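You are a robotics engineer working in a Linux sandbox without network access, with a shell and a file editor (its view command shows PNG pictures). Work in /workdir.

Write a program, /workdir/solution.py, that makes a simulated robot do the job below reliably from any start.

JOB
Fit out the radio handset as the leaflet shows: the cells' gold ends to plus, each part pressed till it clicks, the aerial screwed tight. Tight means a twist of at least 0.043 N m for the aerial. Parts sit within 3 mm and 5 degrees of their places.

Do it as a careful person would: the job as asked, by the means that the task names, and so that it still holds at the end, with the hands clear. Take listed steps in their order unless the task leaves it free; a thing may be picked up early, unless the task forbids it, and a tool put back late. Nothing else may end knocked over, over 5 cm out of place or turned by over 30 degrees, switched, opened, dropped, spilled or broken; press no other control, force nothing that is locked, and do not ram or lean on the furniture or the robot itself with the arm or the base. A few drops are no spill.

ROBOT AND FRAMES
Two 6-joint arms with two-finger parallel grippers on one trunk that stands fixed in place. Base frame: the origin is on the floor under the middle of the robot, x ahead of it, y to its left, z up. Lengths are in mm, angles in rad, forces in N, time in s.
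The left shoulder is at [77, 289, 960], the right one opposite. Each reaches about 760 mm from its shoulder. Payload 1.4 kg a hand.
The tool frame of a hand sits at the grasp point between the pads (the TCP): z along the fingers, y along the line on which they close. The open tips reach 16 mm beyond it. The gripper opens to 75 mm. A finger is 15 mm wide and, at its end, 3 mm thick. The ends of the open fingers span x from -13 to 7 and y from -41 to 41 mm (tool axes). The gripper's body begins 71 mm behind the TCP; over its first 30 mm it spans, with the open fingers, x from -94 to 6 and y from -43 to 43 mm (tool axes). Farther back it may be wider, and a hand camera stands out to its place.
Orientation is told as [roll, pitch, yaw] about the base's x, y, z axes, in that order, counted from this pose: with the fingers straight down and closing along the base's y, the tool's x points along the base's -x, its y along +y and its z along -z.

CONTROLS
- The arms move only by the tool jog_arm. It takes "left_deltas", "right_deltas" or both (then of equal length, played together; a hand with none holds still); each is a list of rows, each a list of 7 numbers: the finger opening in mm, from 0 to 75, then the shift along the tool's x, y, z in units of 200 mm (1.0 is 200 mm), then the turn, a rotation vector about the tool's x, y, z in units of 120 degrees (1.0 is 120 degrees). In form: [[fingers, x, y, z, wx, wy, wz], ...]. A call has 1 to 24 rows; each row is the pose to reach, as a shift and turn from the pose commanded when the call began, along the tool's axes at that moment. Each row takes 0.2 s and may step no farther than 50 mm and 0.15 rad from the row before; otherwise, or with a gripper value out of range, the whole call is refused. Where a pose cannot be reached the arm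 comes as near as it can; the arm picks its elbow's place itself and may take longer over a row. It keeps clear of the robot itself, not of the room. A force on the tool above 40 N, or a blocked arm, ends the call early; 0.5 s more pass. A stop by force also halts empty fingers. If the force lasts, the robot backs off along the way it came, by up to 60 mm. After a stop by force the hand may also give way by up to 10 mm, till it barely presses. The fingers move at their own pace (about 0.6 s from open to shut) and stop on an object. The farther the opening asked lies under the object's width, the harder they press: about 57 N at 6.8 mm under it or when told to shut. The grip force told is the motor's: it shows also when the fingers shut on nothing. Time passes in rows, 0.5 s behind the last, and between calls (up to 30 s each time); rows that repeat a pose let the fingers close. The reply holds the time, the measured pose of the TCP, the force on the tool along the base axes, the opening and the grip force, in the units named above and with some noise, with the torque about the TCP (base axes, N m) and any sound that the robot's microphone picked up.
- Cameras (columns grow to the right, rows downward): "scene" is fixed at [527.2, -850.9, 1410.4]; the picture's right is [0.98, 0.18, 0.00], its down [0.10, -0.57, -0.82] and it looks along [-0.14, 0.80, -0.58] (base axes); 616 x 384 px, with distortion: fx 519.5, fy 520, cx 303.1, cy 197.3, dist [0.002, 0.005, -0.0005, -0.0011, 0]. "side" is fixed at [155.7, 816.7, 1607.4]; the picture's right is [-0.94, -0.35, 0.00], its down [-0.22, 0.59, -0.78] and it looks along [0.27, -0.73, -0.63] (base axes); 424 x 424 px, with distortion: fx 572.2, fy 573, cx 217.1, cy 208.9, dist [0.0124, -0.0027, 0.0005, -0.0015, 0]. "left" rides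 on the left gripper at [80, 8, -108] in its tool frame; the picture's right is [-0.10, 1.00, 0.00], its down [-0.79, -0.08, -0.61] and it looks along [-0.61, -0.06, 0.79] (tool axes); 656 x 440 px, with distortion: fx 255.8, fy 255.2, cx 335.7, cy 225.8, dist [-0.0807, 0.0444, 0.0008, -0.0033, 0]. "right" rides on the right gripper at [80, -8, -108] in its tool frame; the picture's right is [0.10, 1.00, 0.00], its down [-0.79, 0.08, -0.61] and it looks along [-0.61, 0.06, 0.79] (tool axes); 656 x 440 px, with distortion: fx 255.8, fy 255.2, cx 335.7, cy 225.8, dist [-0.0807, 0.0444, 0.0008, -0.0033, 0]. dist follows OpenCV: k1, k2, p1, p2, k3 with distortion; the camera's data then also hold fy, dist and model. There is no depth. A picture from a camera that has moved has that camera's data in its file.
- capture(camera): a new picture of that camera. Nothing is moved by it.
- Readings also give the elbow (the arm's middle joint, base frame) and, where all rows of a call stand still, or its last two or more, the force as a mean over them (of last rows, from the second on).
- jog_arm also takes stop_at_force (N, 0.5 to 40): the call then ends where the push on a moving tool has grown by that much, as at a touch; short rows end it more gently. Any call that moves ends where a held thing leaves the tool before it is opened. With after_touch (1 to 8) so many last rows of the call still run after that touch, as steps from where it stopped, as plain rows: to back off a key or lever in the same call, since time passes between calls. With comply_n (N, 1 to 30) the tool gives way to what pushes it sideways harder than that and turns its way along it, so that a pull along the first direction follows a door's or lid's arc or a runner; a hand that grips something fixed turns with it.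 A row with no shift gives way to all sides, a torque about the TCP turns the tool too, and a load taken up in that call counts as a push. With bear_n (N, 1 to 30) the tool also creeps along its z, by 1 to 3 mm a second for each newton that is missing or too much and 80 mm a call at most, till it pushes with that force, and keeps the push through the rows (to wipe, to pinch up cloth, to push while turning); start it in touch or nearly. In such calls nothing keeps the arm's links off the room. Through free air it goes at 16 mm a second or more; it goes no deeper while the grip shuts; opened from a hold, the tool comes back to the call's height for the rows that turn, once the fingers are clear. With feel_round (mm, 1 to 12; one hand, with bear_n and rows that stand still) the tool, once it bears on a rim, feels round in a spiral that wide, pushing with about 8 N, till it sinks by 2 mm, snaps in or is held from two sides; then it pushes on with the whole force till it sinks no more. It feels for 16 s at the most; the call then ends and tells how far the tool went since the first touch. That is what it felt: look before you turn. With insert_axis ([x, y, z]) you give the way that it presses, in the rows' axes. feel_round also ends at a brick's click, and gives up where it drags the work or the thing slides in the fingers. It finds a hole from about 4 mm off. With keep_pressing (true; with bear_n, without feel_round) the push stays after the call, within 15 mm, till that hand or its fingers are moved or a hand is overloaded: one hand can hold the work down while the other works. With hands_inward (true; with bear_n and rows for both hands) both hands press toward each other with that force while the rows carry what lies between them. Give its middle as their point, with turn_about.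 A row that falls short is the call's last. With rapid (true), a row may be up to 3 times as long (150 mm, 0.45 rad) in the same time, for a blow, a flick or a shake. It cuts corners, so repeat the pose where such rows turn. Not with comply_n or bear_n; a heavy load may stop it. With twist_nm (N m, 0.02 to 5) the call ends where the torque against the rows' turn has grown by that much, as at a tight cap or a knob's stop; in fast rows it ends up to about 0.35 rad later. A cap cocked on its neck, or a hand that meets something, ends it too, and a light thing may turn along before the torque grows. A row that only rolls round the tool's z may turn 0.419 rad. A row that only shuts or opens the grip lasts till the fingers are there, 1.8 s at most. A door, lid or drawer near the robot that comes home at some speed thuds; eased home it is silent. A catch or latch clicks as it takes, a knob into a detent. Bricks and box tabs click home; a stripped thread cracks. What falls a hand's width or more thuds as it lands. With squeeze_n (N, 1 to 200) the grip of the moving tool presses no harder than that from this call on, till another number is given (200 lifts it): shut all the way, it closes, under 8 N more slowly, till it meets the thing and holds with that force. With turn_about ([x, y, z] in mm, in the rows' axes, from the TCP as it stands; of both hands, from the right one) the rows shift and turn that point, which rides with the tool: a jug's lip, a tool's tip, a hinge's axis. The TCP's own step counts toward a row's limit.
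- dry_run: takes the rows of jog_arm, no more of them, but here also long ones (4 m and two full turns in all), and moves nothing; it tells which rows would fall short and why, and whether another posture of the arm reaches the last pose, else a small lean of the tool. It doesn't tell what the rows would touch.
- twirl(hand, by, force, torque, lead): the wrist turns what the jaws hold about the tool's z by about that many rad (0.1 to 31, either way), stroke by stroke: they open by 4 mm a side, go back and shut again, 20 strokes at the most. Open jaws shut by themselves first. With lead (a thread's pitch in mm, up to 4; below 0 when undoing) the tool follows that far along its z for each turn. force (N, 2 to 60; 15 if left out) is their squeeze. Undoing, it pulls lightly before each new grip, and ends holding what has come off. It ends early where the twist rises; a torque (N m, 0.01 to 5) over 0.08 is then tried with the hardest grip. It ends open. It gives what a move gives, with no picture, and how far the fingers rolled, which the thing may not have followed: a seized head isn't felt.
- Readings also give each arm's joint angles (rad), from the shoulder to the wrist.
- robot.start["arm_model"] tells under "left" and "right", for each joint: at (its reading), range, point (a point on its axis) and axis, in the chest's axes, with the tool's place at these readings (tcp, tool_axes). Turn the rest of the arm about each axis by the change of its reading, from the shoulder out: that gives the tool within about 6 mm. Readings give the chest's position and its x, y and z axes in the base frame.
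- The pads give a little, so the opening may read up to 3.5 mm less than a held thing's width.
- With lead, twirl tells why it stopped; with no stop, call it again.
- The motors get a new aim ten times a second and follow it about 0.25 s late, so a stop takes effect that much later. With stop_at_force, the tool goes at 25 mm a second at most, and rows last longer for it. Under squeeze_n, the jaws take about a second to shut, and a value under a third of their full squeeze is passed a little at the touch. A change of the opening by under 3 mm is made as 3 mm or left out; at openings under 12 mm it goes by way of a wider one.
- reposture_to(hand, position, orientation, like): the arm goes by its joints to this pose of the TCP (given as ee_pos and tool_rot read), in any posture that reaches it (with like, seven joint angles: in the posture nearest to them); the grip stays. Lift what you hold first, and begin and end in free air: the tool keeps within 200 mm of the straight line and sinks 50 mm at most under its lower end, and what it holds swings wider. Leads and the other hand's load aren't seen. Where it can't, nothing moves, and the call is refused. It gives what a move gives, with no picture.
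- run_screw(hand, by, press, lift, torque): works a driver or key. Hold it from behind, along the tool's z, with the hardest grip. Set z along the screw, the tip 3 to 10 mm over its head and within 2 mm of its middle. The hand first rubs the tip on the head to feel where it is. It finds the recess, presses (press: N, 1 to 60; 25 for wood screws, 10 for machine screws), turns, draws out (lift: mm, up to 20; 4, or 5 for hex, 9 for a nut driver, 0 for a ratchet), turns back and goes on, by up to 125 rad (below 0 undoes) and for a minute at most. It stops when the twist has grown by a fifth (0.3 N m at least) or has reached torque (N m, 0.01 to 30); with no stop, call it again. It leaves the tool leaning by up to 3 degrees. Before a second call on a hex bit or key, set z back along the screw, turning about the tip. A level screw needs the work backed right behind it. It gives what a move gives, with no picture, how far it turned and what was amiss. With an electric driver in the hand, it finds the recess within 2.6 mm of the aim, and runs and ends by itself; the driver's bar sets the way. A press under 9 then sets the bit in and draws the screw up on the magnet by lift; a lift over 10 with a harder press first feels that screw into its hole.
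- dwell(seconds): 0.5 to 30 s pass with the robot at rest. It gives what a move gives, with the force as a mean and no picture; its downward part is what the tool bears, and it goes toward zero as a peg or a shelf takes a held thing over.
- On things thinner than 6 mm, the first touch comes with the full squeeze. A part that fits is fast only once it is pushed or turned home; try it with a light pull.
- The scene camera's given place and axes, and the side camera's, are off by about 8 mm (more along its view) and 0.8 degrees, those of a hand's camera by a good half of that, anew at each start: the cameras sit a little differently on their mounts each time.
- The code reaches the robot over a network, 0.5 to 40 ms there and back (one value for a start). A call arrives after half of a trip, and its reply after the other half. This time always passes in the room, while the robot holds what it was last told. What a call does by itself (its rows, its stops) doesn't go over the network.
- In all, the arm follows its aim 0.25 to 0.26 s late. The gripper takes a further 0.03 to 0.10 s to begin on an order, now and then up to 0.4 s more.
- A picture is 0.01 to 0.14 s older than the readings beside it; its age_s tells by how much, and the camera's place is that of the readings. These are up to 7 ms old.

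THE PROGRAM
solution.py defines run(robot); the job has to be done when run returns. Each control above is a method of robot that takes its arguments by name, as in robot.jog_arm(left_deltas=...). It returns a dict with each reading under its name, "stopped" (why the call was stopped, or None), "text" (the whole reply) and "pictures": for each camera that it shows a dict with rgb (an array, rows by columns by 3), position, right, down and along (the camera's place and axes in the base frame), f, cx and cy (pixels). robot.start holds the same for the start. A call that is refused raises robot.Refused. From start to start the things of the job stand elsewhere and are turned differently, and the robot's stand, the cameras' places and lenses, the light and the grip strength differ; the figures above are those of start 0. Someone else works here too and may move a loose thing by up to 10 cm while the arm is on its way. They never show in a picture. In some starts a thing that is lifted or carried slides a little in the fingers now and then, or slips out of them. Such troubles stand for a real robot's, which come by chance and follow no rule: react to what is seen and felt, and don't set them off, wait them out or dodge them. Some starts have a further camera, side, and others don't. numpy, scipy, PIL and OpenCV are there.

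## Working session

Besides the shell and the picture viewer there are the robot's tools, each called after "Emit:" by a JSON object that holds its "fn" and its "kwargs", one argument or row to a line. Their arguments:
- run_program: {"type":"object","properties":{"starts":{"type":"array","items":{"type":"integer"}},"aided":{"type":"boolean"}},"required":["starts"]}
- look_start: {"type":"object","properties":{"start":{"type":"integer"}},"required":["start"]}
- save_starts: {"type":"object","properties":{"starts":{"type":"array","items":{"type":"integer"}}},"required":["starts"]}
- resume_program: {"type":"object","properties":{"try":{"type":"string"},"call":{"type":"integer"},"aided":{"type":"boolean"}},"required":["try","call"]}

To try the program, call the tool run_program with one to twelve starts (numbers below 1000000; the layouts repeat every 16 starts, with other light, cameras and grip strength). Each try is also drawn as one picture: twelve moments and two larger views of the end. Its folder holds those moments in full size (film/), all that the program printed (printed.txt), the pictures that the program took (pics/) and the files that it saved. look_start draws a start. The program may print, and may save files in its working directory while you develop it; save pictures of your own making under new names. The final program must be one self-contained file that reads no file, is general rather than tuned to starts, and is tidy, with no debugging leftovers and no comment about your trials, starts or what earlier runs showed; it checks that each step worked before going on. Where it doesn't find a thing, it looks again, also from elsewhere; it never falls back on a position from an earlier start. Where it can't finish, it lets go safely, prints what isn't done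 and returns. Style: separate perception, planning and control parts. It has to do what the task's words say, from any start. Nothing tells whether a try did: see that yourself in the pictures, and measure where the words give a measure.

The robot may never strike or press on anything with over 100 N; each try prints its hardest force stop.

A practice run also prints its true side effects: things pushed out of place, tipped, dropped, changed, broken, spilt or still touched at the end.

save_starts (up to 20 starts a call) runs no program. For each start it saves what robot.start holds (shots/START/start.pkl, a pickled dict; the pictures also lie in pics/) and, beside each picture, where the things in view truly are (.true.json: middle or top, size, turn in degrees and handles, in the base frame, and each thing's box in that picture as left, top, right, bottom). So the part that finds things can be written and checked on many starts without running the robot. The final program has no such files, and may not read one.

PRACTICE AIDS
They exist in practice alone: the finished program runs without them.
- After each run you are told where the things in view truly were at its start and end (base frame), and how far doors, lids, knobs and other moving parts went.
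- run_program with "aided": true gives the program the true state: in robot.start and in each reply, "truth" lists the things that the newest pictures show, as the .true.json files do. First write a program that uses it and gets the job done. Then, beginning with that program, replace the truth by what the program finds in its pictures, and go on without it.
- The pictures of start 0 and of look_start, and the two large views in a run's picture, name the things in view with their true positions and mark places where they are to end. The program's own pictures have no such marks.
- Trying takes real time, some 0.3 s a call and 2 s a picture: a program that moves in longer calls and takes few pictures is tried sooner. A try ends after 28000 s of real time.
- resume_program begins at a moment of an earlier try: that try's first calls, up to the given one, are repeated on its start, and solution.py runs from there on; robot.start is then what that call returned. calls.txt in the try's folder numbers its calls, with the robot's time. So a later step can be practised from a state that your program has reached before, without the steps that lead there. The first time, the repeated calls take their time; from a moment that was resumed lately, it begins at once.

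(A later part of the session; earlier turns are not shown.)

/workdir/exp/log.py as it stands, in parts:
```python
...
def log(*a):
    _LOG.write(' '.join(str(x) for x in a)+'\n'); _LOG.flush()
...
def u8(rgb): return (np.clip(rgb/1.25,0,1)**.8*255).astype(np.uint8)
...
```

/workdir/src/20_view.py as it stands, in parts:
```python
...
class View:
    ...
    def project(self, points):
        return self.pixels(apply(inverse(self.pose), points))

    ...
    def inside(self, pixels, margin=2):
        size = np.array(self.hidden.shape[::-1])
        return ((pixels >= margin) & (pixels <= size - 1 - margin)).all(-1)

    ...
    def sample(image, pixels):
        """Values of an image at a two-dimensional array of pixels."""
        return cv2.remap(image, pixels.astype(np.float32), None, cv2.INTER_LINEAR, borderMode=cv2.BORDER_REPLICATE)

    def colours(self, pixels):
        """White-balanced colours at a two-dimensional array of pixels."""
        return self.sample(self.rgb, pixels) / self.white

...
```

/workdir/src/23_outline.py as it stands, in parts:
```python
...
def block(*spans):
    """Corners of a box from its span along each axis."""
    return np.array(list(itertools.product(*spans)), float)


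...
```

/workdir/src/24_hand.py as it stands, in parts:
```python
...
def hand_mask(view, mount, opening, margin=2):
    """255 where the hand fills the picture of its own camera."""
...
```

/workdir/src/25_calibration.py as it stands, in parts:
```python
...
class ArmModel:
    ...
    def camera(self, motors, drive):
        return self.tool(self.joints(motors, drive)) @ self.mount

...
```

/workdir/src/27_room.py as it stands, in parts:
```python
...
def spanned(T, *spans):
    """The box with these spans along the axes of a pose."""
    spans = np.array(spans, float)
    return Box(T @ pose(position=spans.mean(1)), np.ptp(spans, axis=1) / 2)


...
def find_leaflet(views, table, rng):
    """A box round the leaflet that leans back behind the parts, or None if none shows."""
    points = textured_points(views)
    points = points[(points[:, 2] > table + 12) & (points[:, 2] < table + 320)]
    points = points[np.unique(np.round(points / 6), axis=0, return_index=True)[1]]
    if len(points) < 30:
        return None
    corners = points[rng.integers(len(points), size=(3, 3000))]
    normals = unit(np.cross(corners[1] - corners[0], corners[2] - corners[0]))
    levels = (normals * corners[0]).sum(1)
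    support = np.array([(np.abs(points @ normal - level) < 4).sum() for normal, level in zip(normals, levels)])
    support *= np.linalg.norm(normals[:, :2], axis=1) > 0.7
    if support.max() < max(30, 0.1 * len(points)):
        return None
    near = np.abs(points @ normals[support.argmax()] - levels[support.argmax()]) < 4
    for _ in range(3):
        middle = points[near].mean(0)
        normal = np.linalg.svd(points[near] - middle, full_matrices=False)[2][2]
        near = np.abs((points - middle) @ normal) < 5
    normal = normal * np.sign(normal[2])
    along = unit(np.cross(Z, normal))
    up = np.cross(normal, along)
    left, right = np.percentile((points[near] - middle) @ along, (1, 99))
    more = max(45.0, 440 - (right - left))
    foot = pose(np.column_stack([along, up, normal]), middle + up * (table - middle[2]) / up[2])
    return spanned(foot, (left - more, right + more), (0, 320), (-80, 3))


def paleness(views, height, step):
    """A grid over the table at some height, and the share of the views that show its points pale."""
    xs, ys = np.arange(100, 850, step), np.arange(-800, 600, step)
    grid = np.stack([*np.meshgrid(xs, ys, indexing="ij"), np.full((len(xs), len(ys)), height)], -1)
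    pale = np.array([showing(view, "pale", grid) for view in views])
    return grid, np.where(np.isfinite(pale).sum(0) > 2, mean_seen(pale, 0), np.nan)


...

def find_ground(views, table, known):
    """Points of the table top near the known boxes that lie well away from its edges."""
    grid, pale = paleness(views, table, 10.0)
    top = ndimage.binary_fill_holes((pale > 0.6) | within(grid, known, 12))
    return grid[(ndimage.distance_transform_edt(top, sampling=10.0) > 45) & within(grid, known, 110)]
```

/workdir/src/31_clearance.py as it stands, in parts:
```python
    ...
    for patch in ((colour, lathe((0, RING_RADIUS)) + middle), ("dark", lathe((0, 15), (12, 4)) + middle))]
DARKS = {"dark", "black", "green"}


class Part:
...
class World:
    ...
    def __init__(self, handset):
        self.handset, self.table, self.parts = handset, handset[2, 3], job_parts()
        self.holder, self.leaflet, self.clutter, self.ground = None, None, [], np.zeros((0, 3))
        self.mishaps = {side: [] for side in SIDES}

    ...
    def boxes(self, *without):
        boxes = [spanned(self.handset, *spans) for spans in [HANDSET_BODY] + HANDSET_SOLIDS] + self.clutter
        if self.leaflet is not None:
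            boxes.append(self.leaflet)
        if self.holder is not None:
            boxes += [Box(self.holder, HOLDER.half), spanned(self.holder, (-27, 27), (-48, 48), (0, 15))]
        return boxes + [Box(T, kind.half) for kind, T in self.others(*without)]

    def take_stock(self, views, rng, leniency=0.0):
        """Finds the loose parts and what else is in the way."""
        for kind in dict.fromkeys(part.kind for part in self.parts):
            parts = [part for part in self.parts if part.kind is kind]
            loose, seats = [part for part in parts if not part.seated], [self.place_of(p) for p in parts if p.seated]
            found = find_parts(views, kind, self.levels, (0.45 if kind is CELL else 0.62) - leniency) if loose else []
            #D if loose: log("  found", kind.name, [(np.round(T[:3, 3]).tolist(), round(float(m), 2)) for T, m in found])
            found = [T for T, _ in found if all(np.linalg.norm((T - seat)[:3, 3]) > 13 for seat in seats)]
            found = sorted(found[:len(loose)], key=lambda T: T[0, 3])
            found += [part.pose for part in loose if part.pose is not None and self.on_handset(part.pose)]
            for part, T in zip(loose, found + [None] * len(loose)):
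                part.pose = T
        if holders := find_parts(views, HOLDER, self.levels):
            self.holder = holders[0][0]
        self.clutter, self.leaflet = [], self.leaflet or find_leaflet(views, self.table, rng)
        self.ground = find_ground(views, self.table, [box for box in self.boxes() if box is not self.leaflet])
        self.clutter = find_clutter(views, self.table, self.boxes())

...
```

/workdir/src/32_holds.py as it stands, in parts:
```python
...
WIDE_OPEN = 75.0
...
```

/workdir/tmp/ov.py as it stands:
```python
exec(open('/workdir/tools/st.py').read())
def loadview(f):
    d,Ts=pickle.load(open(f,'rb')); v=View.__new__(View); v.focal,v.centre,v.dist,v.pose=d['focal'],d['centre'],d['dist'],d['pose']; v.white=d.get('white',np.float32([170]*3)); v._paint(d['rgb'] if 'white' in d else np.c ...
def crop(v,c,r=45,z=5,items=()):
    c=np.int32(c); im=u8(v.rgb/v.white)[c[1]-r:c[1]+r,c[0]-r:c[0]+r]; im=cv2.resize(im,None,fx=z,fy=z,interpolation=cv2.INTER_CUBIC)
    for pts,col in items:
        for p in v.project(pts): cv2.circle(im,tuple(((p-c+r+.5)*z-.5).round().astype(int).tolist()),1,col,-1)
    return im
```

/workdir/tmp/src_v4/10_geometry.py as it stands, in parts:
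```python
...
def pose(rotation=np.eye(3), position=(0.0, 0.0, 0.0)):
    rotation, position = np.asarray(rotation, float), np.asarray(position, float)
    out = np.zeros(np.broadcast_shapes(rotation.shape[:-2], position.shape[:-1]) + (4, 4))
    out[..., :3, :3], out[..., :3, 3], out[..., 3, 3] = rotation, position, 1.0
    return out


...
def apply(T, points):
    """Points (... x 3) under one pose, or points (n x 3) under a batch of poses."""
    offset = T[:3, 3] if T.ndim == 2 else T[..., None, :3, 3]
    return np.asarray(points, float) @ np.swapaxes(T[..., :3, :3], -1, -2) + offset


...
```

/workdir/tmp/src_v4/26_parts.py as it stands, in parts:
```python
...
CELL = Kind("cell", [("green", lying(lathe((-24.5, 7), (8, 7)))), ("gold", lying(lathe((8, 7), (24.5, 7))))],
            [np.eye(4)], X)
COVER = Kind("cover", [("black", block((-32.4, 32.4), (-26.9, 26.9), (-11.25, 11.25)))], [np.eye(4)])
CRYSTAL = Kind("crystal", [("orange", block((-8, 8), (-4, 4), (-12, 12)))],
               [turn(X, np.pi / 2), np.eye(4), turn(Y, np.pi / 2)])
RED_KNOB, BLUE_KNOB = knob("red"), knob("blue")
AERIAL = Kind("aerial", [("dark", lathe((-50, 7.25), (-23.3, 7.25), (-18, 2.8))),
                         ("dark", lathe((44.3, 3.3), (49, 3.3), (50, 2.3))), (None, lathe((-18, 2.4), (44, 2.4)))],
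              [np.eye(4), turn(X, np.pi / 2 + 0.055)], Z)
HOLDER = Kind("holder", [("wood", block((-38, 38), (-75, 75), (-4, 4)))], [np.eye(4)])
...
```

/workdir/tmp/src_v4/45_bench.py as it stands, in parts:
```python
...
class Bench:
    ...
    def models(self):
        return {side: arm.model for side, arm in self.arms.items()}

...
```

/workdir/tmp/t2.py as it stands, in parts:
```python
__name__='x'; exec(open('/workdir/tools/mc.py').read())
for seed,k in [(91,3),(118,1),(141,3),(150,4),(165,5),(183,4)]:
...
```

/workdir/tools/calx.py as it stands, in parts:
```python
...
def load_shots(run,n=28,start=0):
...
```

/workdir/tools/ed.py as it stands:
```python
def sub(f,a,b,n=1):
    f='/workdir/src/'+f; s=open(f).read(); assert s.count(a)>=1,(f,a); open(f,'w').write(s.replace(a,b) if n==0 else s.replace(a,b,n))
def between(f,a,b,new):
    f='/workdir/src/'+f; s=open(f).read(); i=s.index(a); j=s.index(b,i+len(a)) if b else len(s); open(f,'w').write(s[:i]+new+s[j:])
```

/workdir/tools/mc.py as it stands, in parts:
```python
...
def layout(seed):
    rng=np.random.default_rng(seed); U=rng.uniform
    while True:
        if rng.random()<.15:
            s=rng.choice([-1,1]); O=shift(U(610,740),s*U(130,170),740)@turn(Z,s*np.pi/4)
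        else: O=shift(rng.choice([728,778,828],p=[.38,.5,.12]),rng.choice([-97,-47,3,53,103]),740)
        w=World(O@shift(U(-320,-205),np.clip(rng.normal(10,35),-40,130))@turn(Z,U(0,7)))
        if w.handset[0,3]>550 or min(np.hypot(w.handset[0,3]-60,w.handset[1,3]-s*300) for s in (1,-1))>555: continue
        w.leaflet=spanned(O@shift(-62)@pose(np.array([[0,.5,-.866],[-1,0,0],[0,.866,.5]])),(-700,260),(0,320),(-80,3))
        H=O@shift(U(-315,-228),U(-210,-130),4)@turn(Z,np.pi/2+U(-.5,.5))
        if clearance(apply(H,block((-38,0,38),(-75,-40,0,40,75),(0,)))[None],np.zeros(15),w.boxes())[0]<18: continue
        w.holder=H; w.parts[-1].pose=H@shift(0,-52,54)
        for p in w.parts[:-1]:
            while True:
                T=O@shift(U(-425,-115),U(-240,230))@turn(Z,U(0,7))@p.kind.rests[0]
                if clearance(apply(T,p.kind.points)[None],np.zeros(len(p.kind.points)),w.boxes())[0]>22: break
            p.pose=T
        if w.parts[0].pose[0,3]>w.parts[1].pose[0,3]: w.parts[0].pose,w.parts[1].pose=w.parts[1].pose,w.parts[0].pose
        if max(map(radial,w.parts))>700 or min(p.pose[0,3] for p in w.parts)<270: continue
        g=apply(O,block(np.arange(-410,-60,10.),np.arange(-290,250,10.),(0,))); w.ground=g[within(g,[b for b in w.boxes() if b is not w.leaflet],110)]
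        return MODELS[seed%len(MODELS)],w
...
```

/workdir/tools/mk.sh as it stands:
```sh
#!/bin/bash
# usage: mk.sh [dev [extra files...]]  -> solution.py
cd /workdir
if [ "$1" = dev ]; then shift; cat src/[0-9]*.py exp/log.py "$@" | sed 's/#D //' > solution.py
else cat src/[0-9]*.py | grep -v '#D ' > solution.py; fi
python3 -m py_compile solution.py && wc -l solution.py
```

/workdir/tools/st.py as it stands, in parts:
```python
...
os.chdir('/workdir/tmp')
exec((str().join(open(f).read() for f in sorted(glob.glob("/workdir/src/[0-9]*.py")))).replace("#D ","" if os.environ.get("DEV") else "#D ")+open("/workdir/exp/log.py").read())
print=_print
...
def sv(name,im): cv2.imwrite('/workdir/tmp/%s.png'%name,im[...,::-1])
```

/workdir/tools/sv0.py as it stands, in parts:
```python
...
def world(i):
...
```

```bash
cd /workdir && tools/mk.sh dev
```

```text
2497 solution.py
```

Emit:
{"fn": "run_program", "kwargs": {
  "starts": [22,38,54,60,20,21,23,24]
}}

```text
start 22: the program ran to its end; ended at 1523 s after 706 calls; force stops 0; side effects: hs cell0 on the floor; picture: runs/047_start22/film.png
truly, at the start (base frame, mm): radio handset middle [530.0, 129.0, 767.0], turned 90.0 degrees; green cell middle [696.0, -34.0, 747.0], turned -13.0 degrees; green cell middle [519.0, -234.0, 747.0], turned 137.0 degrees; cell cover middle [680.0, 84.0, 752.0], turned 71.0 degrees; crystal middle [442.0, 65.0, 744.0], turned -10.0 degrees; red stick knob middle [435.0, 198.0, 750.0], turned 172.0 degrees; blue stick knob middle [491.0, -165.0, 750.0], turned 108.0 degrees; aerial middle [591.0, -49.0, 798.0], turned -81.0 degrees; cell holder middle [539.0, -57.0, 750.0], turned -81.0 degrees; black two-by-two sloped brick middle [505.0, -325.0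, 752.0], turned 94.0 degrees; black two-by-two sloped brick middle [580.0, -325.0, 752.0], turned 97.0 degrees; yellow two-by-two sloped brick middle [505.0, -415.0, 752.0], turned 87.0 degrees
truly, at the end (base frame, mm): radio handset middle [530.0, 129.0, 767.0], turned 90.0 degrees; green cell middle [545.0, 253.0, 7.0], turned 137.0 degrees; green cell middle [536.0, 129.0, 781.0], turned 94.0 degrees; cell cover middle [680.0, 84.0, 752.0], turned 71.0 degrees; crystal middle [442.0, 65.0, 744.0], turned -10.0 degrees; red stick knob middle [435.0, 198.0, 750.0], turned 172.0 degrees; blue stick knob middle [491.0, -165.0, 750.0], turned 108.0 degrees; aerial middle [591.0, -49.0, 798.0], turned -81.0 degrees; black two-by-two sloped brick middle [505.0, -325.0, 752.0], turned 94.0 degrees; yellow two-by-two sloped brick middle [505.0, -415.0, 752.0], turned 87.0 degrees; black two-by-two sloped brick middle [580.0, -325.0, 752.0], turned 97.0 degrees; red two-by-two sloped brick middle [580.0, -415.0, 752.0], turned 92.0 degrees
truly, parts that move: toy wheel turns from 0 (shut) to 360 (open) degrees: 0 at the start, 0 to 0 on the way, 0 at the end
  TROUBLE the first cell is not where it was clock 178.3
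  look round 0
  TROUBLE the second cell is not where it was clock 396.1
  look round 0
  look round 1
  look round 2
  look round 3
  look round 4
  look round 5
  look round 6
  look round 7
Stopped: the second cell is not where it was
Not fitted: second cell, cover, crystal, red knob, blue knob, aerial

start 38: the program ran to its end; ended at 1550 s after 706 calls; force stops 0; side effects: hs cell0 on the floor; picture: runs/047_start38/film.png
truly, at the start (base frame, mm): radio handset middle [530.0, 129.0, 767.0], turned 90.0 degrees; green cell middle [696.0, -34.0, 747.0], turned -13.0 degrees; green cell middle [519.0, -234.0, 747.0], turned 137.0 degrees; cell cover middle [680.0, 84.0, 752.0], turned 71.0 degrees; crystal middle [442.0, 65.0, 744.0], turned -10.0 degrees; red stick knob middle [435.0, 198.0, 750.0], turned 172.0 degrees; blue stick knob middle [491.0, -165.0, 750.0], turned 108.0 degrees; aerial middle [591.0, -49.0, 798.0], turned -81.0 degrees; cell holder middle [539.0, -57.0, 750.0], turned -81.0 degrees; black two-by-two sloped brick middle [505.0, -325.0, 752.0], turned 94.0 degrees; black two-by-two sloped brick middle [580.0, -325.0, 752.0], turned 97.0 degrees; yellow two-by-two sloped brick middle [505.0, -415.0, 752.0], turned 87.0 degrees
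truly, at the end (base frame, mm): radio handset middle [530.0, 130.0, 767.0], turned 90.0 degrees; green cell middle [504.0, 301.0, 7.0], turned -47.0 degrees; green cell middle [536.0, 130.0, 781.0], turned 88.0 degrees; cell cover middle [690.0, 146.0, 752.0], turned 70.0 degrees; crystal middle [442.0, 65.0, 744.0], turned -10.0 degrees; red stick knob middle [435.0, 198.0, 750.0], turned 172.0 degrees; blue stick knob middle [491.0, -165.0, 750.0], turned 108.0 degrees; aerial middle [591.0, -49.0, 798.0], turned -81.0 degrees; black two-by-two sloped brick middle [505.0, -325.0, 752.0], turned 94.0 degrees; yellow two-by-two sloped brick middle [505.0, -415.0, 752.0], turned 87.0 degrees; black two-by-two sloped brick middle [580.0, -325.0, 752.0], turned 97.0 degrees; red two-by-two sloped brick middle [580.0, -415.0, 752.0], turned 92.0 degrees
truly, parts that move: toy wheel turns from 0 (shut) to 360 (open) degrees: 0 at the start, 0 to 0 on the way, 0 at the end; toy wheel turns from 0 (shut) to 360 (open) degrees: 0 at the start, 0 to 0 on the way, 0 at the end; toy wheel turns from 0 (shut) to 360 (open) degrees: 0 at the start, 0 to 0 on the way, 0 at the end
  TROUBLE the second cell is not where it was clock 425.9
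  look round 0
  look round 1
  look round 2
  look round 3
  look round 4
  look round 5
  look round 6
  look round 7
Stopped: the second cell is not where it was
Not fitted: second cell, cover, crystal, red knob, blue knob, aerial

start 54: the program ran to its end; ended at 1510 s after 700 calls; force stops 0; side effects: hs cell0 on the floor; picture: runs/047_start54/film.png
truly, at the start (base frame, mm): radio handset middle [530.0, 129.0, 767.0], turned 90.0 degrees; green cell middle [696.0, -34.0, 747.0], turned -13.0 degrees; green cell middle [519.0, -234.0, 747.0], turned 137.0 degrees; cell cover middle [680.0, 84.0, 752.0], turned 71.0 degrees; crystal middle [442.0, 65.0, 744.0], turned -10.0 degrees; red stick knob middle [435.0, 198.0, 750.0], turned 172.0 degrees; blue stick knob middle [491.0, -165.0, 750.0], turned 108.0 degrees; aerial middle [591.0, -49.0, 798.0], turned -81.0 degrees; cell holder middle [539.0, -57.0, 750.0], turned -81.0 degrees; black two-by-two sloped brick middle [505.0, -325.0, 752.0], turned 94.0 degrees; black two-by-two sloped brick middle [580.0, -325.0, 752.0], turned 97.0 degrees; yellow two-by-two sloped brick middle [505.0, -415.0, 752.0], turned 87.0 degrees
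truly, at the end (base frame, mm): radio handset middle [530.0, 130.0, 767.0], turned 90.0 degrees; green cell middle [437.0, 368.0, 7.0], turned 135.0 degrees; green cell middle [536.0, 130.0, 781.0], turned 89.0 degrees; cell cover middle [680.0, 84.0, 752.0], turned 71.0 degrees; crystal middle [442.0, 65.0, 744.0], turned -10.0 degrees; red stick knob middle [435.0, 198.0, 750.0], turned 172.0 degrees; blue stick knob middle [491.0, -165.0, 750.0], turned 108.0 degrees; aerial middle [591.0, -49.0, 798.0], turned -81.0 degrees; black two-by-two sloped brick middle [505.0, -325.0, 752.0], turned 94.0 degrees; yellow two-by-two sloped brick middle [505.0, -415.0, 752.0], turned 87.0 degrees; black two-by-two sloped brick middle [580.0, -325.0, 752.0], turned 97.0 degrees; red two-by-two sloped brick middle [580.0, -415.0, 752.0], turned 92.0 degrees
truly, parts that move: toy wheel turns from 0 (shut) to 360 (open) degrees: 0 at the start, 0 to 0 on the way, 0 at the end
  TROUBLE the second cell is not where it was clock 393.1
  look round 0
  look round 1
  look round 2
  look round 3
  look round 4
  look round 5
  look round 6
  look round 7
Stopped: the second cell is not where it was
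Not fitted: second cell, cover, crystal, red knob, blue knob, aerial

start 60: the program ran to its end; ended at 1415 s after 698 calls; force stops 0; side effects: none; picture: runs/047_start60/film.png
truly, at the start (base frame, mm): radio handset middle [345.0, 84.0, 767.0], turned -147.0 degrees; green cell middle [466.0, -95.0, 747.0], turned 112.0 degrees; green cell middle [300.0, -202.0, 747.0], turned -60.0 degrees; cell cover middle [521.0, 26.0, 752.0], turned -53.0 degrees; crystal middle [550.0, 187.0, 744.0], turned -166.0 degrees; red stick knob middle [538.0, 143.0, 750.0], turned 30.0 degrees; blue stick knob middle [620.0, 81.0, 750.0], turned 153.0 degrees; aerial middle [293.0, -89.0, 798.0], turned -137.0 degrees; cell holder middle [257.0, -51.0, 750.0], turned -137.0 degrees; red two-by-two sloped brick middle [233.0, -269.0, 752.0], turned -135.0 degrees; black two-by-two sloped brick middle [180.0, -216.0, 752.0], turned 52.0 degrees; grey two-by-four building plate middle [170.0, -332.0, 745.0], turned -127.0 degrees; leaflet middle [614.0, -150.0, 873.0], turned -137.0 degrees
truly, at the end (base frame, mm): radio handset middle [346.0, 83.0, 767.0], turned -146.0 degrees; green cell middle [325.0, 113.0, 781.0], turned -145.0 degrees; green cell middle [342.0, 88.0, 781.0], turned -147.0 degrees; cell cover middle [334.0, 100.0, 782.0], turned -145.0 degrees; crystal middle [402.0, 72.0, 782.0], turned 35.0 degrees; red stick knob middle [391.0, 123.0, 794.0], turned -51.0 degrees; blue stick knob middle [292.0, 56.0, 794.0], turned -11.0 degrees; aerial middle [368.0, 50.0, 825.0], turned -67.0 degrees; red two-by-two sloped brick middle [233.0, -269.0, 752.0], turned -135.0 degrees; grey two-by-four building plate middle [170.0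, -332.0, 745.0], turned -127.0 degrees; black two-by-two sloped brick middle [180.0, -216.0, 752.0], turned 52.0 degrees; leaflet middle [201.0, -568.0, 873.0], turned -135.0 degrees; black two-by-two sloped brick middle [127.0, -163.0, 752.0], turned 49.0 degrees; leaflet middle [614.0, -150.0, 873.0], turned -137.0 degrees; cell holder middle [257.0, -50.0, 750.0], turned -137.0 degrees
truly, parts that move: toy wheel turns from 0 (shut) to 360 (open) degrees: 0 at the start, 0 to 0 on the way, 0 at the end; toy wheel turns from 0 (shut) to 360 (open) degrees: 0 at the start, 0 to 0 on the way, 0 at the end; toy wheel turns from 0 (shut) to 360 (open) degrees: 0 at the start, 0 to 0 on the way, 0 at the end
  TROUBLE the cover is not where it was clock 364.4
  look round 0
  TROUBLE the blue knob does not enter its seat clock 960.2
The handset is fitted out.

start 20: the program ran to its end; ended at 1094 s after 537 calls; force stops 0; side effects: none; picture: runs/047_start20/film.png
truly, at the start (base frame, mm): radio handset middle [479.0, -11.0, 767.0], turned 2.0 degrees; green cell middle [612.0, -224.0, 747.0], turned 29.0 degrees; green cell middle [464.0, -132.0, 747.0], turned -8.0 degrees; cell cover middle [570.0, 140.0, 752.0], turned 147.0 degrees; crystal middle [433.0, 95.0, 744.0], turned 85.0 degrees; red stick knob middle [495.0, 205.0, 750.0], turned 173.0 degrees; blue stick knob middle [660.0, 227.0, 750.0], turned -169.0 degrees; aerial middle [527.0, -192.0, 798.0], turned -97.0 degrees; yellow two-by-two sloped brick middle [455.0, -415.0, 752.0], turned 87.0 degrees; black two-by-two sloped brick middle [455.0, -325.0, 752.0], turned 94.0 degrees; red two-by-two sloped brick middle [530.0, -415.0, 752.0], turned 92.0 degrees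; toy wheel middle [535.0, -511.0, 754.0], turned to 0.0 degrees (shut 0.0, open 360.0); black two-by-two sloped brick middle [530.0, -325.0, 752.0], turned 97.0 degrees; toy wheel middle [535.0, -609.0, 754.0], turned to 0.0 degrees (shut 0.0, open 360.0); dark grey wheeled base middle [575.0, -560.0, 758.0], turned -90.0 degrees; cell holder middle [475.0, -186.0, 750.0], turned -97.0 degrees
truly, at the end (base frame, mm): radio handset middle [479.0, -14.0, 767.0], turned 2.0 degrees; green cell middle [481.0, -50.0, 781.0], turned 3.0 degrees; green cell middle [480.0, -20.0, 781.0], turned 1.0 degrees; cell cover middle [480.0, -35.0, 782.0], turned -178.0 degrees; crystal middle [438.0, 25.0, 782.0], turned -178.0 degrees; red stick knob middle [420.0, -25.0, 794.0], turned 94.0 degrees; blue stick knob middle [540.0, -20.0, 794.0], turned 171.0 degrees; aerial middle [478.0, 26.0, 825.0], turned -38.0 degrees; black two-by-two sloped brick middle [455.0, -325.0, 752.0], turned 94.0 degrees; yellow two-by-two sloped brick middle [455.0, -415.0, 752.0], turned 87.0 degrees; cell holder middle [473.0, -186.0, 750.0], turned -97.0 degrees; black two-by-two sloped brick middle [530.0, -325.0, 752.0], turned 97.0 degrees; red two-by-two sloped brick middle [530.0, -415.0, 752.0], turned 92.0 degrees; red two-by-two sloped brick middle [605.0, -325.0, 752.0], turned -90.0 degrees; toy wheel middle [535.0, -511.0, 754.0], turned to 0.0 degrees (shut 0.0, open 360.0)
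truly, parts that move: toy wheel turns from 0 (shut) to 360 (open) degrees: 0 at the start, 0 to 0 on the way, 0 at the end; toy wheel turns from 0 (shut) to 360 (open) degrees: 0 at the start, 0 to 0 on the way, 0 at the end; toy wheel turns from 0 (shut) to 360 (open) degrees: 0 at the start, 0 to 0 on the way, 0 at the end
  TROUBLE the first cell is not where it was clock 175.1
  look round 0
The handset is fitted out.

start 21: the program ran to its end; ended at 1068 s after 517 calls; force stops 0; side effects: none; picture: runs/047_start21/film.png
truly, at the start (base frame, mm): radio handset middle [522.0, -74.0, 767.0], turned 138.0 degrees; green cell middle [580.0, -223.0, 747.0], turned 60.0 degrees; green cell middle [495.0, 74.0, 747.0], turned 86.0 degrees; cell cover middle [351.0, -141.0, 752.0], turned -96.0 degrees; crystal middle [367.0, 20.0, 744.0], turned -94.0 degrees; red stick knob middle [351.0, -52.0, 750.0], turned 26.0 degrees; blue stick knob middle [434.0, 84.0, 750.0], turned 114.0 degrees; aerial middle [497.0, -245.0, 798.0], turned -76.0 degrees; cell holder middle [446.0, -258.0, 750.0], turned -76.0 degrees; black two-by-two sloped brick middle [405.0, -425.0, 752.0], turned 94.0 degrees; black two-by-two sloped brick middle [480.0, -425.0, 752.0], turned 97.0 degrees; red two-by-two sloped brick middle [555.0, -425.0, 752.0], turned -90.0 degrees; leaflet middle [740.0, -111.0, 873.0], turned -91.0 degrees
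truly, at the end (base frame, mm): radio handset middle [522.0, -75.0, 767.0], turned 139.0 degrees; green cell middle [546.0, -48.0, 781.0], turned 137.0 degrees; green cell middle [526.0, -70.0, 781.0], turned 138.0 degrees; cell cover middle [536.0, -59.0, 782.0], turned -41.0 degrees; crystal middle [525.0, -132.0, 782.0], turned 137.0 degrees; red stick knob middle [573.0, -108.0, 794.0], turned 57.0 degrees; blue stick knob middle [482.0, -29.0, 794.0], turned 92.0 degrees; aerial middle [496.0, -105.0, 825.0], turned -14.0 degrees; black two-by-two sloped brick middle [405.0, -425.0, 752.0], turned 94.0 degrees; cell holder middle [444.0, -258.0, 750.0], turned -76.0 degrees; black two-by-two sloped brick middle [480.0, -425.0, 752.0], turned 97.0 degrees; yellow two-by-two sloped brick middle [405.0, -515.0, 752.0], turned 87.0 degrees; red two-by-two sloped brick middle [555.0, -425.0, 752.0], turned -90.0 degrees; red two-by-two sloped brick middle [480.0, -515.0, 752.0], turned 92.0 degrees
The handset is fitted out.

start 23: the program ran to its end; ended at 1188 s after 562 calls; force stops 0; side effects: none; picture: runs/047_start23/film.png
truly, at the start (base frame, mm): radio handset middle [473.0, 34.0, 767.0], turned -89.0 degrees; green cell middle [571.0, -97.0, 747.0], turned 107.0 degrees; green cell middle [590.0, -185.0, 747.0], turned 145.0 degrees; cell cover middle [594.0, 117.0, 752.0], turned -159.0 degrees; crystal middle [519.0, 188.0, 744.0], turned -29.0 degrees; red stick knob middle [392.0, 255.0, 750.0], turned -147.0 degrees; blue stick knob middle [430.0, 161.0, 750.0], turned -45.0 degrees; aerial middle [525.0, -133.0, 798.0], turned -90.0 degrees; yellow two-by-two sloped brick middle [455.0, -365.0, 752.0], turned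 87.0 degrees; black two-by-two sloped brick middle [455.0, -275.0, 752.0], turned 94.0 degrees; toy wheel middle [535.0, -461.0, 754.0], turned to 0.0 degrees (shut 0.0, open 360.0); red two-by-two sloped brick middle [530.0, -365.0, 752.0], turned 92.0 degrees; toy wheel middle [535.0, -559.0, 754.0], turned to 0.0 degrees (shut 0.0, open 360.0); dark grey wheeled base middle [575.0, -510.0, 758.0], turned -90.0 degrees; black two-by-two sloped brick middle [530.0, -275.0, 752.0], turned 97.0 degrees; cell holder middle [473.0, -133.0, 750.0], turned -90.0 degrees
truly, at the end (base frame, mm): radio handset middle [473.0, 34.0, 767.0], turned -89.0 degrees; green cell middle [467.0, 34.0, 781.0], turned -87.0 degrees; green cell middle [437.0, 33.0, 782.0], turned -86.0 degrees; cell cover middle [452.0, 33.0, 782.0], turned 91.0 degrees; crystal middle [513.0, 74.0, 782.0], turned 91.0 degrees; red stick knob middle [464.0, 94.0, 794.0], turned 36.0 degrees; blue stick knob middle [465.0, -26.0, 794.0], turned -36.0 degrees; aerial middle [513.0, 34.0, 825.0], turned -15.0 degrees; black two-by-two sloped brick middle [455.0, -275.0, 752.0], turned 94.0 degrees; yellow two-by-two sloped brick middle [455.0, -365.0, 752.0], turned 87.0 degrees; black two-by-two sloped brick middle [530.0, -275.0, 752.0], turned 97.0 degrees; red two-by-two sloped brick middle [530.0, -365.0, 752.0], turned 92.0 degrees; cell holder middle [471.0, -133.0, 750.0], turned -90.0 degrees; toy wheel middle [535.0, -461.0, 754.0], turned to 0.0 degrees (shut 0.0, open 360.0); red two-by-two sloped brick middle [605.0, -275.0, 752.0], turned -90.0 degrees
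truly, parts that move: toy wheel turns from 0 (shut) to 360 (open) degrees: 0 at the start, 0 to 0 on the way, 0 at the end; toy wheel turns from 0 (shut) to 360 (open) degrees: 0 at the start, 0 to 0 on the way, 0 at the end; toy wheel turns from 0 (shut) to 360 (open) degrees: 0 at the start, 0 to 0 on the way, 0 at the end
The handset is fitted out.

start 24: the program ran to its end; ended at 1116 s after 532 calls; force stops 0; side effects: none; picture: runs/047_start24/film.png
truly, at the start (base frame, mm): radio handset middle [433.0, 53.0, 767.0], turned -86.0 degrees; green cell middle [618.0, 7.0, 747.0], turned 82.0 degrees; green cell middle [599.0, 83.0, 747.0], turned -134.0 degrees; cell cover middle [386.0, 208.0, 752.0], turned 85.0 degrees; crystal middle [485.0, 185.0, 744.0], turned 42.0 degrees; red stick knob middle [549.0, -35.0, 750.0], turned -169.0 degrees; blue stick knob middle [523.0, 110.0, 750.0], turned -114.0 degrees; aerial middle [471.0, -90.0, 798.0], turned -90.0 degrees; yellow two-by-two sloped brick middle [405.0, -365.0, 752.0], turned 87.0 degrees; black two-by-two sloped brick middle [405.0, -275.0, 752.0], turned 94.0 degrees; red two-by-two sloped brick middle [480.0, -365.0, 752.0], turned 92.0 degrees; toy wheel middle [485.0, -461.0, 754.0], turned to 0.0 degrees (shut 0.0, open 360.0); black two-by-two sloped brick middle [480.0, -275.0, 752.0], turned 97.0 degrees; toy wheel middle [485.0, -559.0, 754.0], turned to 0.0 degrees (shut 0.0, open 360.0); dark grey wheeled base middle [525.0, -510.0, 758.0], turned -90.0 degrees; grey two-by-four building plate middle [555.0, -365.0, 745.0], turned -82.0 degrees
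truly, at the end (base frame, mm): radio handset middle [434.0, 53.0, 767.0], turned -88.0 degrees; green cell middle [398.0, 51.0, 781.0], turned -89.0 degrees; green cell middle [428.0, 52.0, 781.0], turned -91.0 degrees; cell cover middle [413.0, 52.0, 782.0], turned 92.0 degrees; crystal middle [473.0, 94.0, 782.0], turned -89.0 degrees; red stick knob middle [424.0, 112.0, 794.0], turned -137.0 degrees; blue stick knob middle [428.0, -8.0, 794.0], turned -132.0 degrees; aerial middle [474.0, 54.0, 825.0], turned -9.0 degrees; black two-by-two sloped brick middle [405.0, -275.0, 752.0], turned 94.0 degrees; yellow two-by-two sloped brick middle [405.0, -365.0, 752.0], turned 87.0 degrees; black two-by-two sloped brick middle [480.0, -275.0, 752.0], turned 97.0 degrees; red two-by-two sloped brick middle [480.0, -365.0, 752.0], turned 92.0 degrees; toy wheel middle [485.0, -461.0, 754.0], turned to 0.0 degrees (shut 0.0, open 360.0); red two-by-two sloped brick middle [555.0, -275.0, 752.0], turned -90.0 degrees; cell holder middle [420.0, -90.0, 750.0], turned -90.0 degrees; grey two-by-four building plate middle [555.0, -365.0, 745.0], turned -82.0 degrees
truly, parts that move: toy wheel turns from 0 (shut) to 360 (open) degrees: 0 at the start, 0 to 0 on the way, 0 at the end; toy wheel turns from 0 (shut) to 360 (open) degrees: 0 at the start, 0 to 0 on the way, 0 at the end; toy wheel turns from 0 (shut) to 360 (open) degrees: 0 at the start, 0 to 0 on the way, 0 at the end; toy wheel turns from 0 (shut) to 360 (open) degrees: 0 at the start, 0 to 0 on the way, 0 at the end
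The handset is fitted out.
```

```bash
cd /workdir; for s in 22 38 54; do echo == $s; grep -v 'handset moved\| trim \|fits' runs/047_start$s/log.txt | awk '/FITTED first/{f=1} /look round 0/{if(f)exit} f' | cut -c1-220; done; ls runs/047_start22/film
```

```text
== 22
FITTED first cell clock 316.4
  @153 
  take second cell left cost 22.8 lean 50 skew 0.0 opening 26 [696.4 -33.5 746.2]
      path gaps 26 13 13 | 13
      [d010]
    part [-0.5 -1.0  1.8 -0.0 -0.2 -0.9]
      [d011]
    part None
      [d012]
    part None
      [d013]
    part [-0.9  0.5 -0.6 -0.0 -0.1 -0.3]
    width 12.8 of 14.0 [-3.9 -1.1  0.5 -0.0 -0.6  0.2]
      [d014]
    held False [0.3 0.6 0.1] [ 0.3 -1.0  0.2] w 12.8
  @175 
  deliver second cell relay lean 47 [489.4 309.6 760.6]
      path gaps 7 7 40 | 24
      [d015]
    held False [-0.6 -0.6 -0.4] [-0.4  0.4 -0.3] w 12.8
  @185 
  take second cell left cost 1.8 lean 7 skew 0.0 opening 34 [505.3 289.4 746.4]
      path gaps 22 22 29 | 27
      [d016]
    part None
      path gaps 28 28 37 | 28
      [d017]
    part None
      path gaps 37 36 40 | 36
      [d018]
    part None
      path gaps 36 28 29 | 28
  TROUBLE the second cell is not where it was clock 396.1
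  @195 
== 38
FITTED first cell clock 345.0
  @157 
  take second cell left cost 22.5 lean 50 skew 0.0 opening 26 [694.6 -32.7 745.7]
      path gaps 29 13 13 | 20
      [d012]
    part [ 2.1  2.4  1.2 -0.0 -0.1  0.5]
      [d013]
    part None
      [d014]
    part None
      [d015]
    part None
    width 12.5 of 14.0 [-2.0 -0.6 -0.6  0.2 -0.4  0.0]
      [d016]
    held False [0.4 0.1 0.2] [ 0.1 -0.3  0.1] w 12.5
  @179 
  deliver second cell relay lean 47 [498.2 311.6 759.1]
      path gaps 8 8 40 | 22
      [d017]
    held False [ 0.0 -0.1  0.0] [-0.0  0.0 -0.0] w 12.5
  @189 
  take second cell left cost 1.7 lean 7 skew 0.0 opening 34 [515.5 288.4 745.8]
      path gaps 21 21 29 | 26
      [d018]
    part None
      path gaps 29 29 37 | 29
      [d019]
    part None
      path gaps 37 36 39 | 36
      [d020]
    part None
      path gaps 36 27 29 | 27
  TROUBLE the second cell is not where it was clock 425.9
  @199 
== 54
FITTED first cell clock 312.4
  @146 
  take second cell left cost 23.3 lean 50 skew 0.0 opening 26 [696.1 -33.9 745.4]
      path gaps 26 12 12 | 12
      [d012]
    part [ 0.6 -0.4  1.5 -0.0 -0.2  0.4]
      [d013]
    part [ 0.1  0.3 -0.0  0.0  0.0  1.1]
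      [d014]
    part None
      [d015]
    part None
    width 12.5 of 14.0 [-3.3 -0.8  0.5  0.1 -1.0  0.3]
      [d016]
    held False [0.4 0.0 0.2] [ 0.0 -0.4  0.0] w 12.5
  @168 
  deliver second cell relay lean 48 [499.5 310.4 759.4]
      path gaps 5 5 40 | 24
      [d017]
    held False [-0.0 -0.0 -0.1] [-0.0  0.0 -0.0] w 12.5
  @178 
  take second cell left cost 1.7 lean 7 skew 0.0 opening 34 [514.4 289.2 745.8]
      path gaps 21 21 29 | 25
      [d018]
    part None
      path gaps 30 30 38 | 30
      [d019]
    part None
      path gaps 38 36 39 | 36
      [d020]
    part None
      path gaps 35 27 29 | 27
  TROUBLE the second cell is not where it was clock 393.1
  @188 
00_0s.png
01_36s.png
02_95s.png
03_138s.png
04_244s.png
05_342s.png
06_539s.png
07_749s.png
08_939s.png
09_1107s.png
10_1366s.png
11_1523s.png
```

View /workdir/runs/047_start22/film.png

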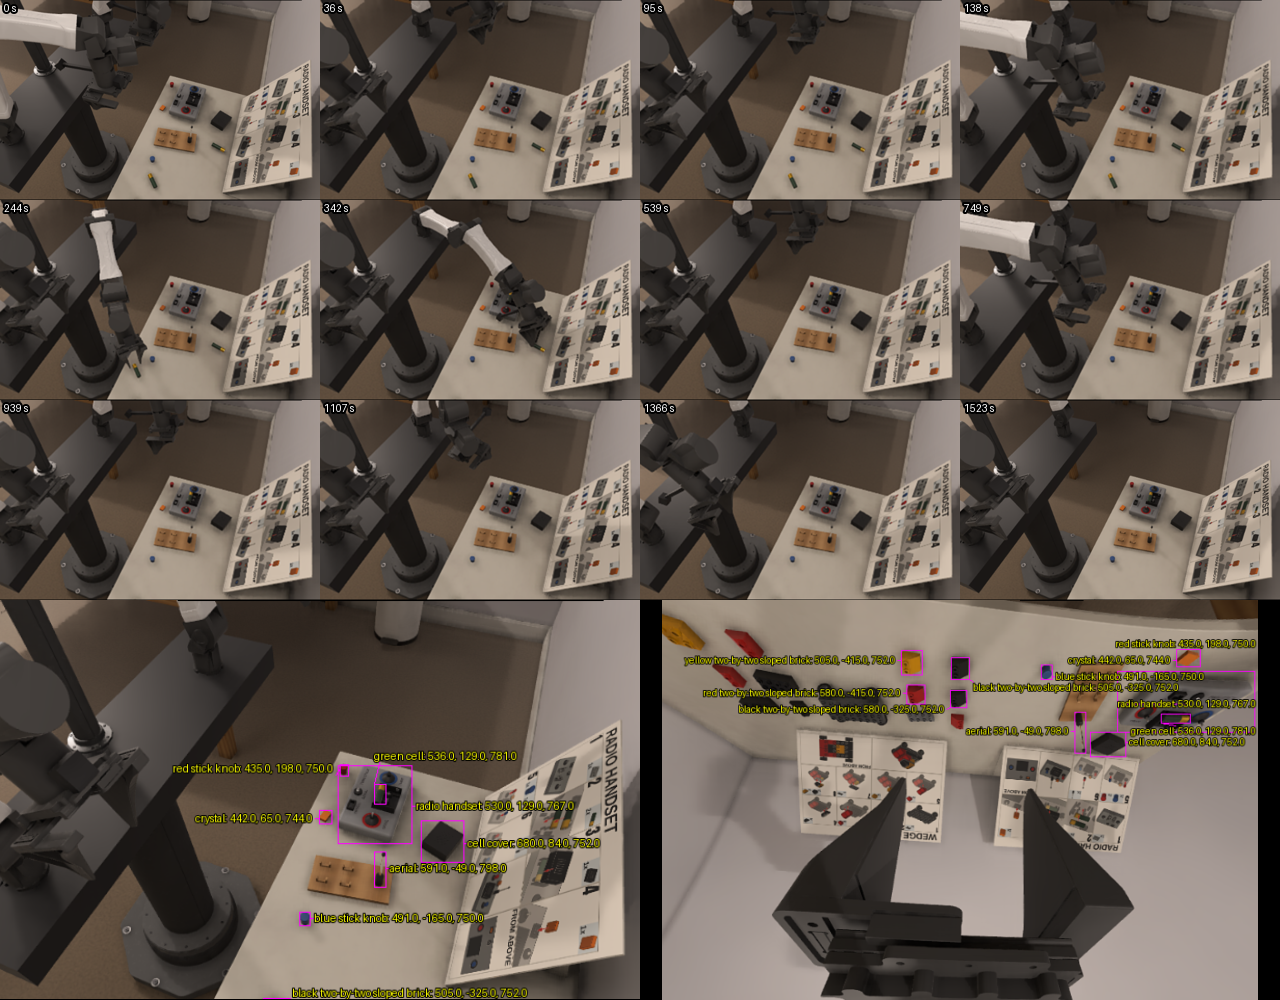

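```bash
cd /workdir && cat > tmp/g1.py <<'E'
exec(open('/workdir/tools/calx.py').read())
def views_of(run):
    b,shots=load_shots(run)
    for side,motors,drive,view in shots:
        m=b.models[side]; view.pose=m.camera(motors,drive); view.hidden=hand_mask(view,m.mount,WIDE_OPEN)
    return b,[s.view for s in shots]
def ortho(views,h,step=2.):
    xs,ys=np.arange(850,100,-step),np.arange(600,-600,-step)
    g=np.stack([*np.meshgrid(xs,ys,indexing='ij'),np.full((len(xs),len(ys)),h)],-1); out=[]
    for v in views:
        px=v.project(g); c=v.colours(px); ok=v.inside(px)&(v.sample(v.hidden,px)==0); c[~ok]=np.nan; out.append(c)
    return np.array(out)
def mark(im,pts,col,step=2.):
    for p in pts: cv2.circle(im,(int((600-p[1])/step),int((850-p[0])/step)),1,col,-1)
if __name__=='__main__':
    import warnings; warnings.simplefilter('ignore')
    b,V=views_of('047_start22'); O=ortho(V,b.world.table); im=u8(np.nan_to_num(np.nanmedian(O,0))).copy(); mark(im,b.world.ground,(255,0,0))
    L=[v for v in V if v.pose[1,3]>60][:3]
    sv('a',np.vstack([np.hstack([im,u8(L[0].rgb/L[0].white)[:375,:600]]),np.hstack([u8(v.rgb/v.white)[:375,:600] for v in L[1:]])]))
E
python3 tmp/g1.py
```

```text
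(no output)
```

View /workdir/tmp/a.png

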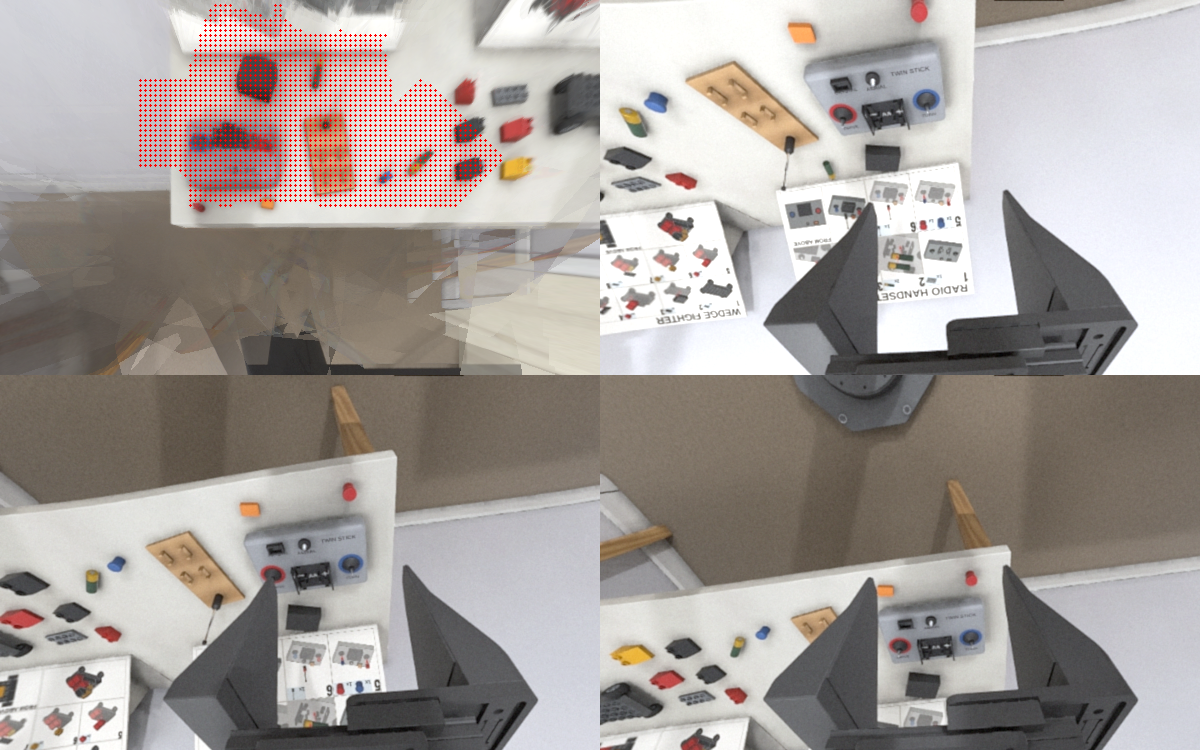

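```bash
cd /workdir && cat > tmp/e.py <<'E'
exec(open('/workdir/tools/ed.py').read())
sub('27_room.py','''    """A box round the leaflet that leans back behind the parts, or None if none shows."""''','''    """A box round the print on the leaflet that leans back behind the parts, or None if none shows."""''')
sub('27_room.py','''    more = max(45.0, 440 - (right - left))
''','')
sub('27_room.py','spanned(foot, (left - more, right + more), (0, 320), (-80, 3))','spanned(foot, (left, right), (0, 320), (-80, 3))')
between('27_room.py','def find_ground(',None,'''def find_ground(views, table, feet):
    """Points of the table top that lie well away from its edges. Since a pale wall may look like more table,
    only points between the feet of things that stand on it count."""
    grid, pale = paleness(views, table, 10.0)
    hull = cv2.convexHull(np.float32(feet[:, :2]))
    inside = np.reshape([cv2.pointPolygonTest(hull, p, True) for p in grid[..., :2].reshape(-1, 2).tolist()], pale.shape)
    top = ndimage.binary_fill_holes((pale > 0.6) | (inside > 0))
    return grid[(ndimage.distance_transform_edt(top, sampling=10.0) > 45) & (inside > 15)]


''')
between('31_clearance.py','''        self.clutter, self.leaflet = [], self.leaflet or''','''        self.clutter = find_clutter''','''        if self.leaflet is None and (box := find_leaflet(views, self.table, rng)):
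            self.feet += list(apply(box.pose, block((-1, 1), (-1,), (1,)) * box.half))
            self.leaflet = box._replace(half=box.half + max(45.0, LEAFLET_WIDTH - 2 * box.half[0]) * X)
        self.clutter = []
        self.feet += [corner for box in self.boxes() if box is not self.leaflet
                      for corner in apply(box.pose, block(*[(-1, 1)] * 3) * box.half)]
        self.ground = find_ground(views, self.table, np.array(self.feet))
''')
sub('31_clearance.py','''        self.holder, self.leaflet, self.clutter, self.ground = None, None, [], np.zeros((0, 3))
''','''        self.holder, self.leaflet, self.clutter, self.feet, self.ground = None, None, [], [], np.zeros((0, 3))
''')
sub('31_clearance.py','DARKS = {"dark", "black", "green"}\n','DARKS = {"dark", "black", "green"}\nLEAFLET_WIDTH = 440.0\n')
s=open('/workdir/tools/mc.py').read()
i=s.index("        g=apply(O,block("); j=s.index("\n",i)
s=s[:i]+"""        g=apply(O,block(np.arange(-390,-60,10.),np.arange(-290,250,10.),(0,))); feet=[c for b in w.boxes() if b is not w.leaflet for c in apply(b.pose,block(*[(-1,1)]*3)*b.half)]+list(apply(O,block((-62,),(-170,170),(0,))))*(seed%4>0)
        hull=cv2.convexHull(np.float32(feet)[:,:2].copy()); w.ground=g[np.array([cv2.pointPolygonTest(hull,p,True) for p in g[:,:2].tolist()])>15]"""+s[j:]
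s=s.replace("U(-425,-115),U(-240,230)","U(-405,-115),U(-240,225)")
open('/workdir/tools/mc.py','w').write(s)
s=open('/workdir/exp/log.py').read()
s=s.replace("    return b\n","    b.world.__dict__.setdefault('feet',[])\n    return b\n",1)
open('/workdir/exp/log.py','w').write(s)
E
python3 tmp/e.py; cat > tmp/g2.py <<'E'
__name__='x'; exec(open('/workdir/tmp/g1.py').read())
import warnings; warnings.simplefilter('ignore')
ims=[]
for run in ['044_start32','043_start17','043_start18','044_start35','047_start20','047_start21','047_start22','047_start23','047_start24','047_start60','044_start45','044_start46','044_start47','047_start38','047_start54']:
    b,V=views_of(run); w=b.world; keep={k:[(p.pose,1) for p in w.parts if p.kind is k] for k in (CELL,COVER,CRYSTAL,RED_KNOB,BLUE_KNOB,AERIAL)}; keep[HOLDER]=[(w.holder,1)]
    find_parts=lambda v,k,*a: keep[k]
    w.leaflet=None; w.take_stock(V,b.rng)
    im=u8(np.nan_to_num(np.nanmedian(ortho(V[::2],w.table,3.),0))).copy(); mark(im,w.ground,(255,0,0),3.)
    for p in w.feet[:2]: cv2.circle(im,(int((600-p[1])/3),int((850-p[0])/3)),4,(0,160,0),-1)
    for c in w.clutter: cv2.circle(im,(int((600-c.pose[1,3])/3),int((850-c.pose[0,3])/3)),6,(0,0,255),1)
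    ims.append(im)
sv('a',np.vstack([np.hstack(ims[i:i+3]) for i in range(0,15,3)]))
E
export OMP_NUM_THREADS=1 OPENBLAS_NUM_THREADS=1; python3 tmp/g2.py & timeout 400 python3 tools/mc.py "range(0,100)"; wait
```

```text
4 ['crystal 27 r=651 sk0.6']
41 ['move aerial (10, array([458.0, -87.0, 790.0]))', 'move red knob (9, array([458.0, 103.0, 750.1]))', 'crystal 24 r=672 sk-0.6']
65 ['crystal 31 r=665 sk0.6']
66 ['crystal 25 r=573 sk-0.6']
91 ['FAIL crystal r=671 by=[] free=True seat=1']
```

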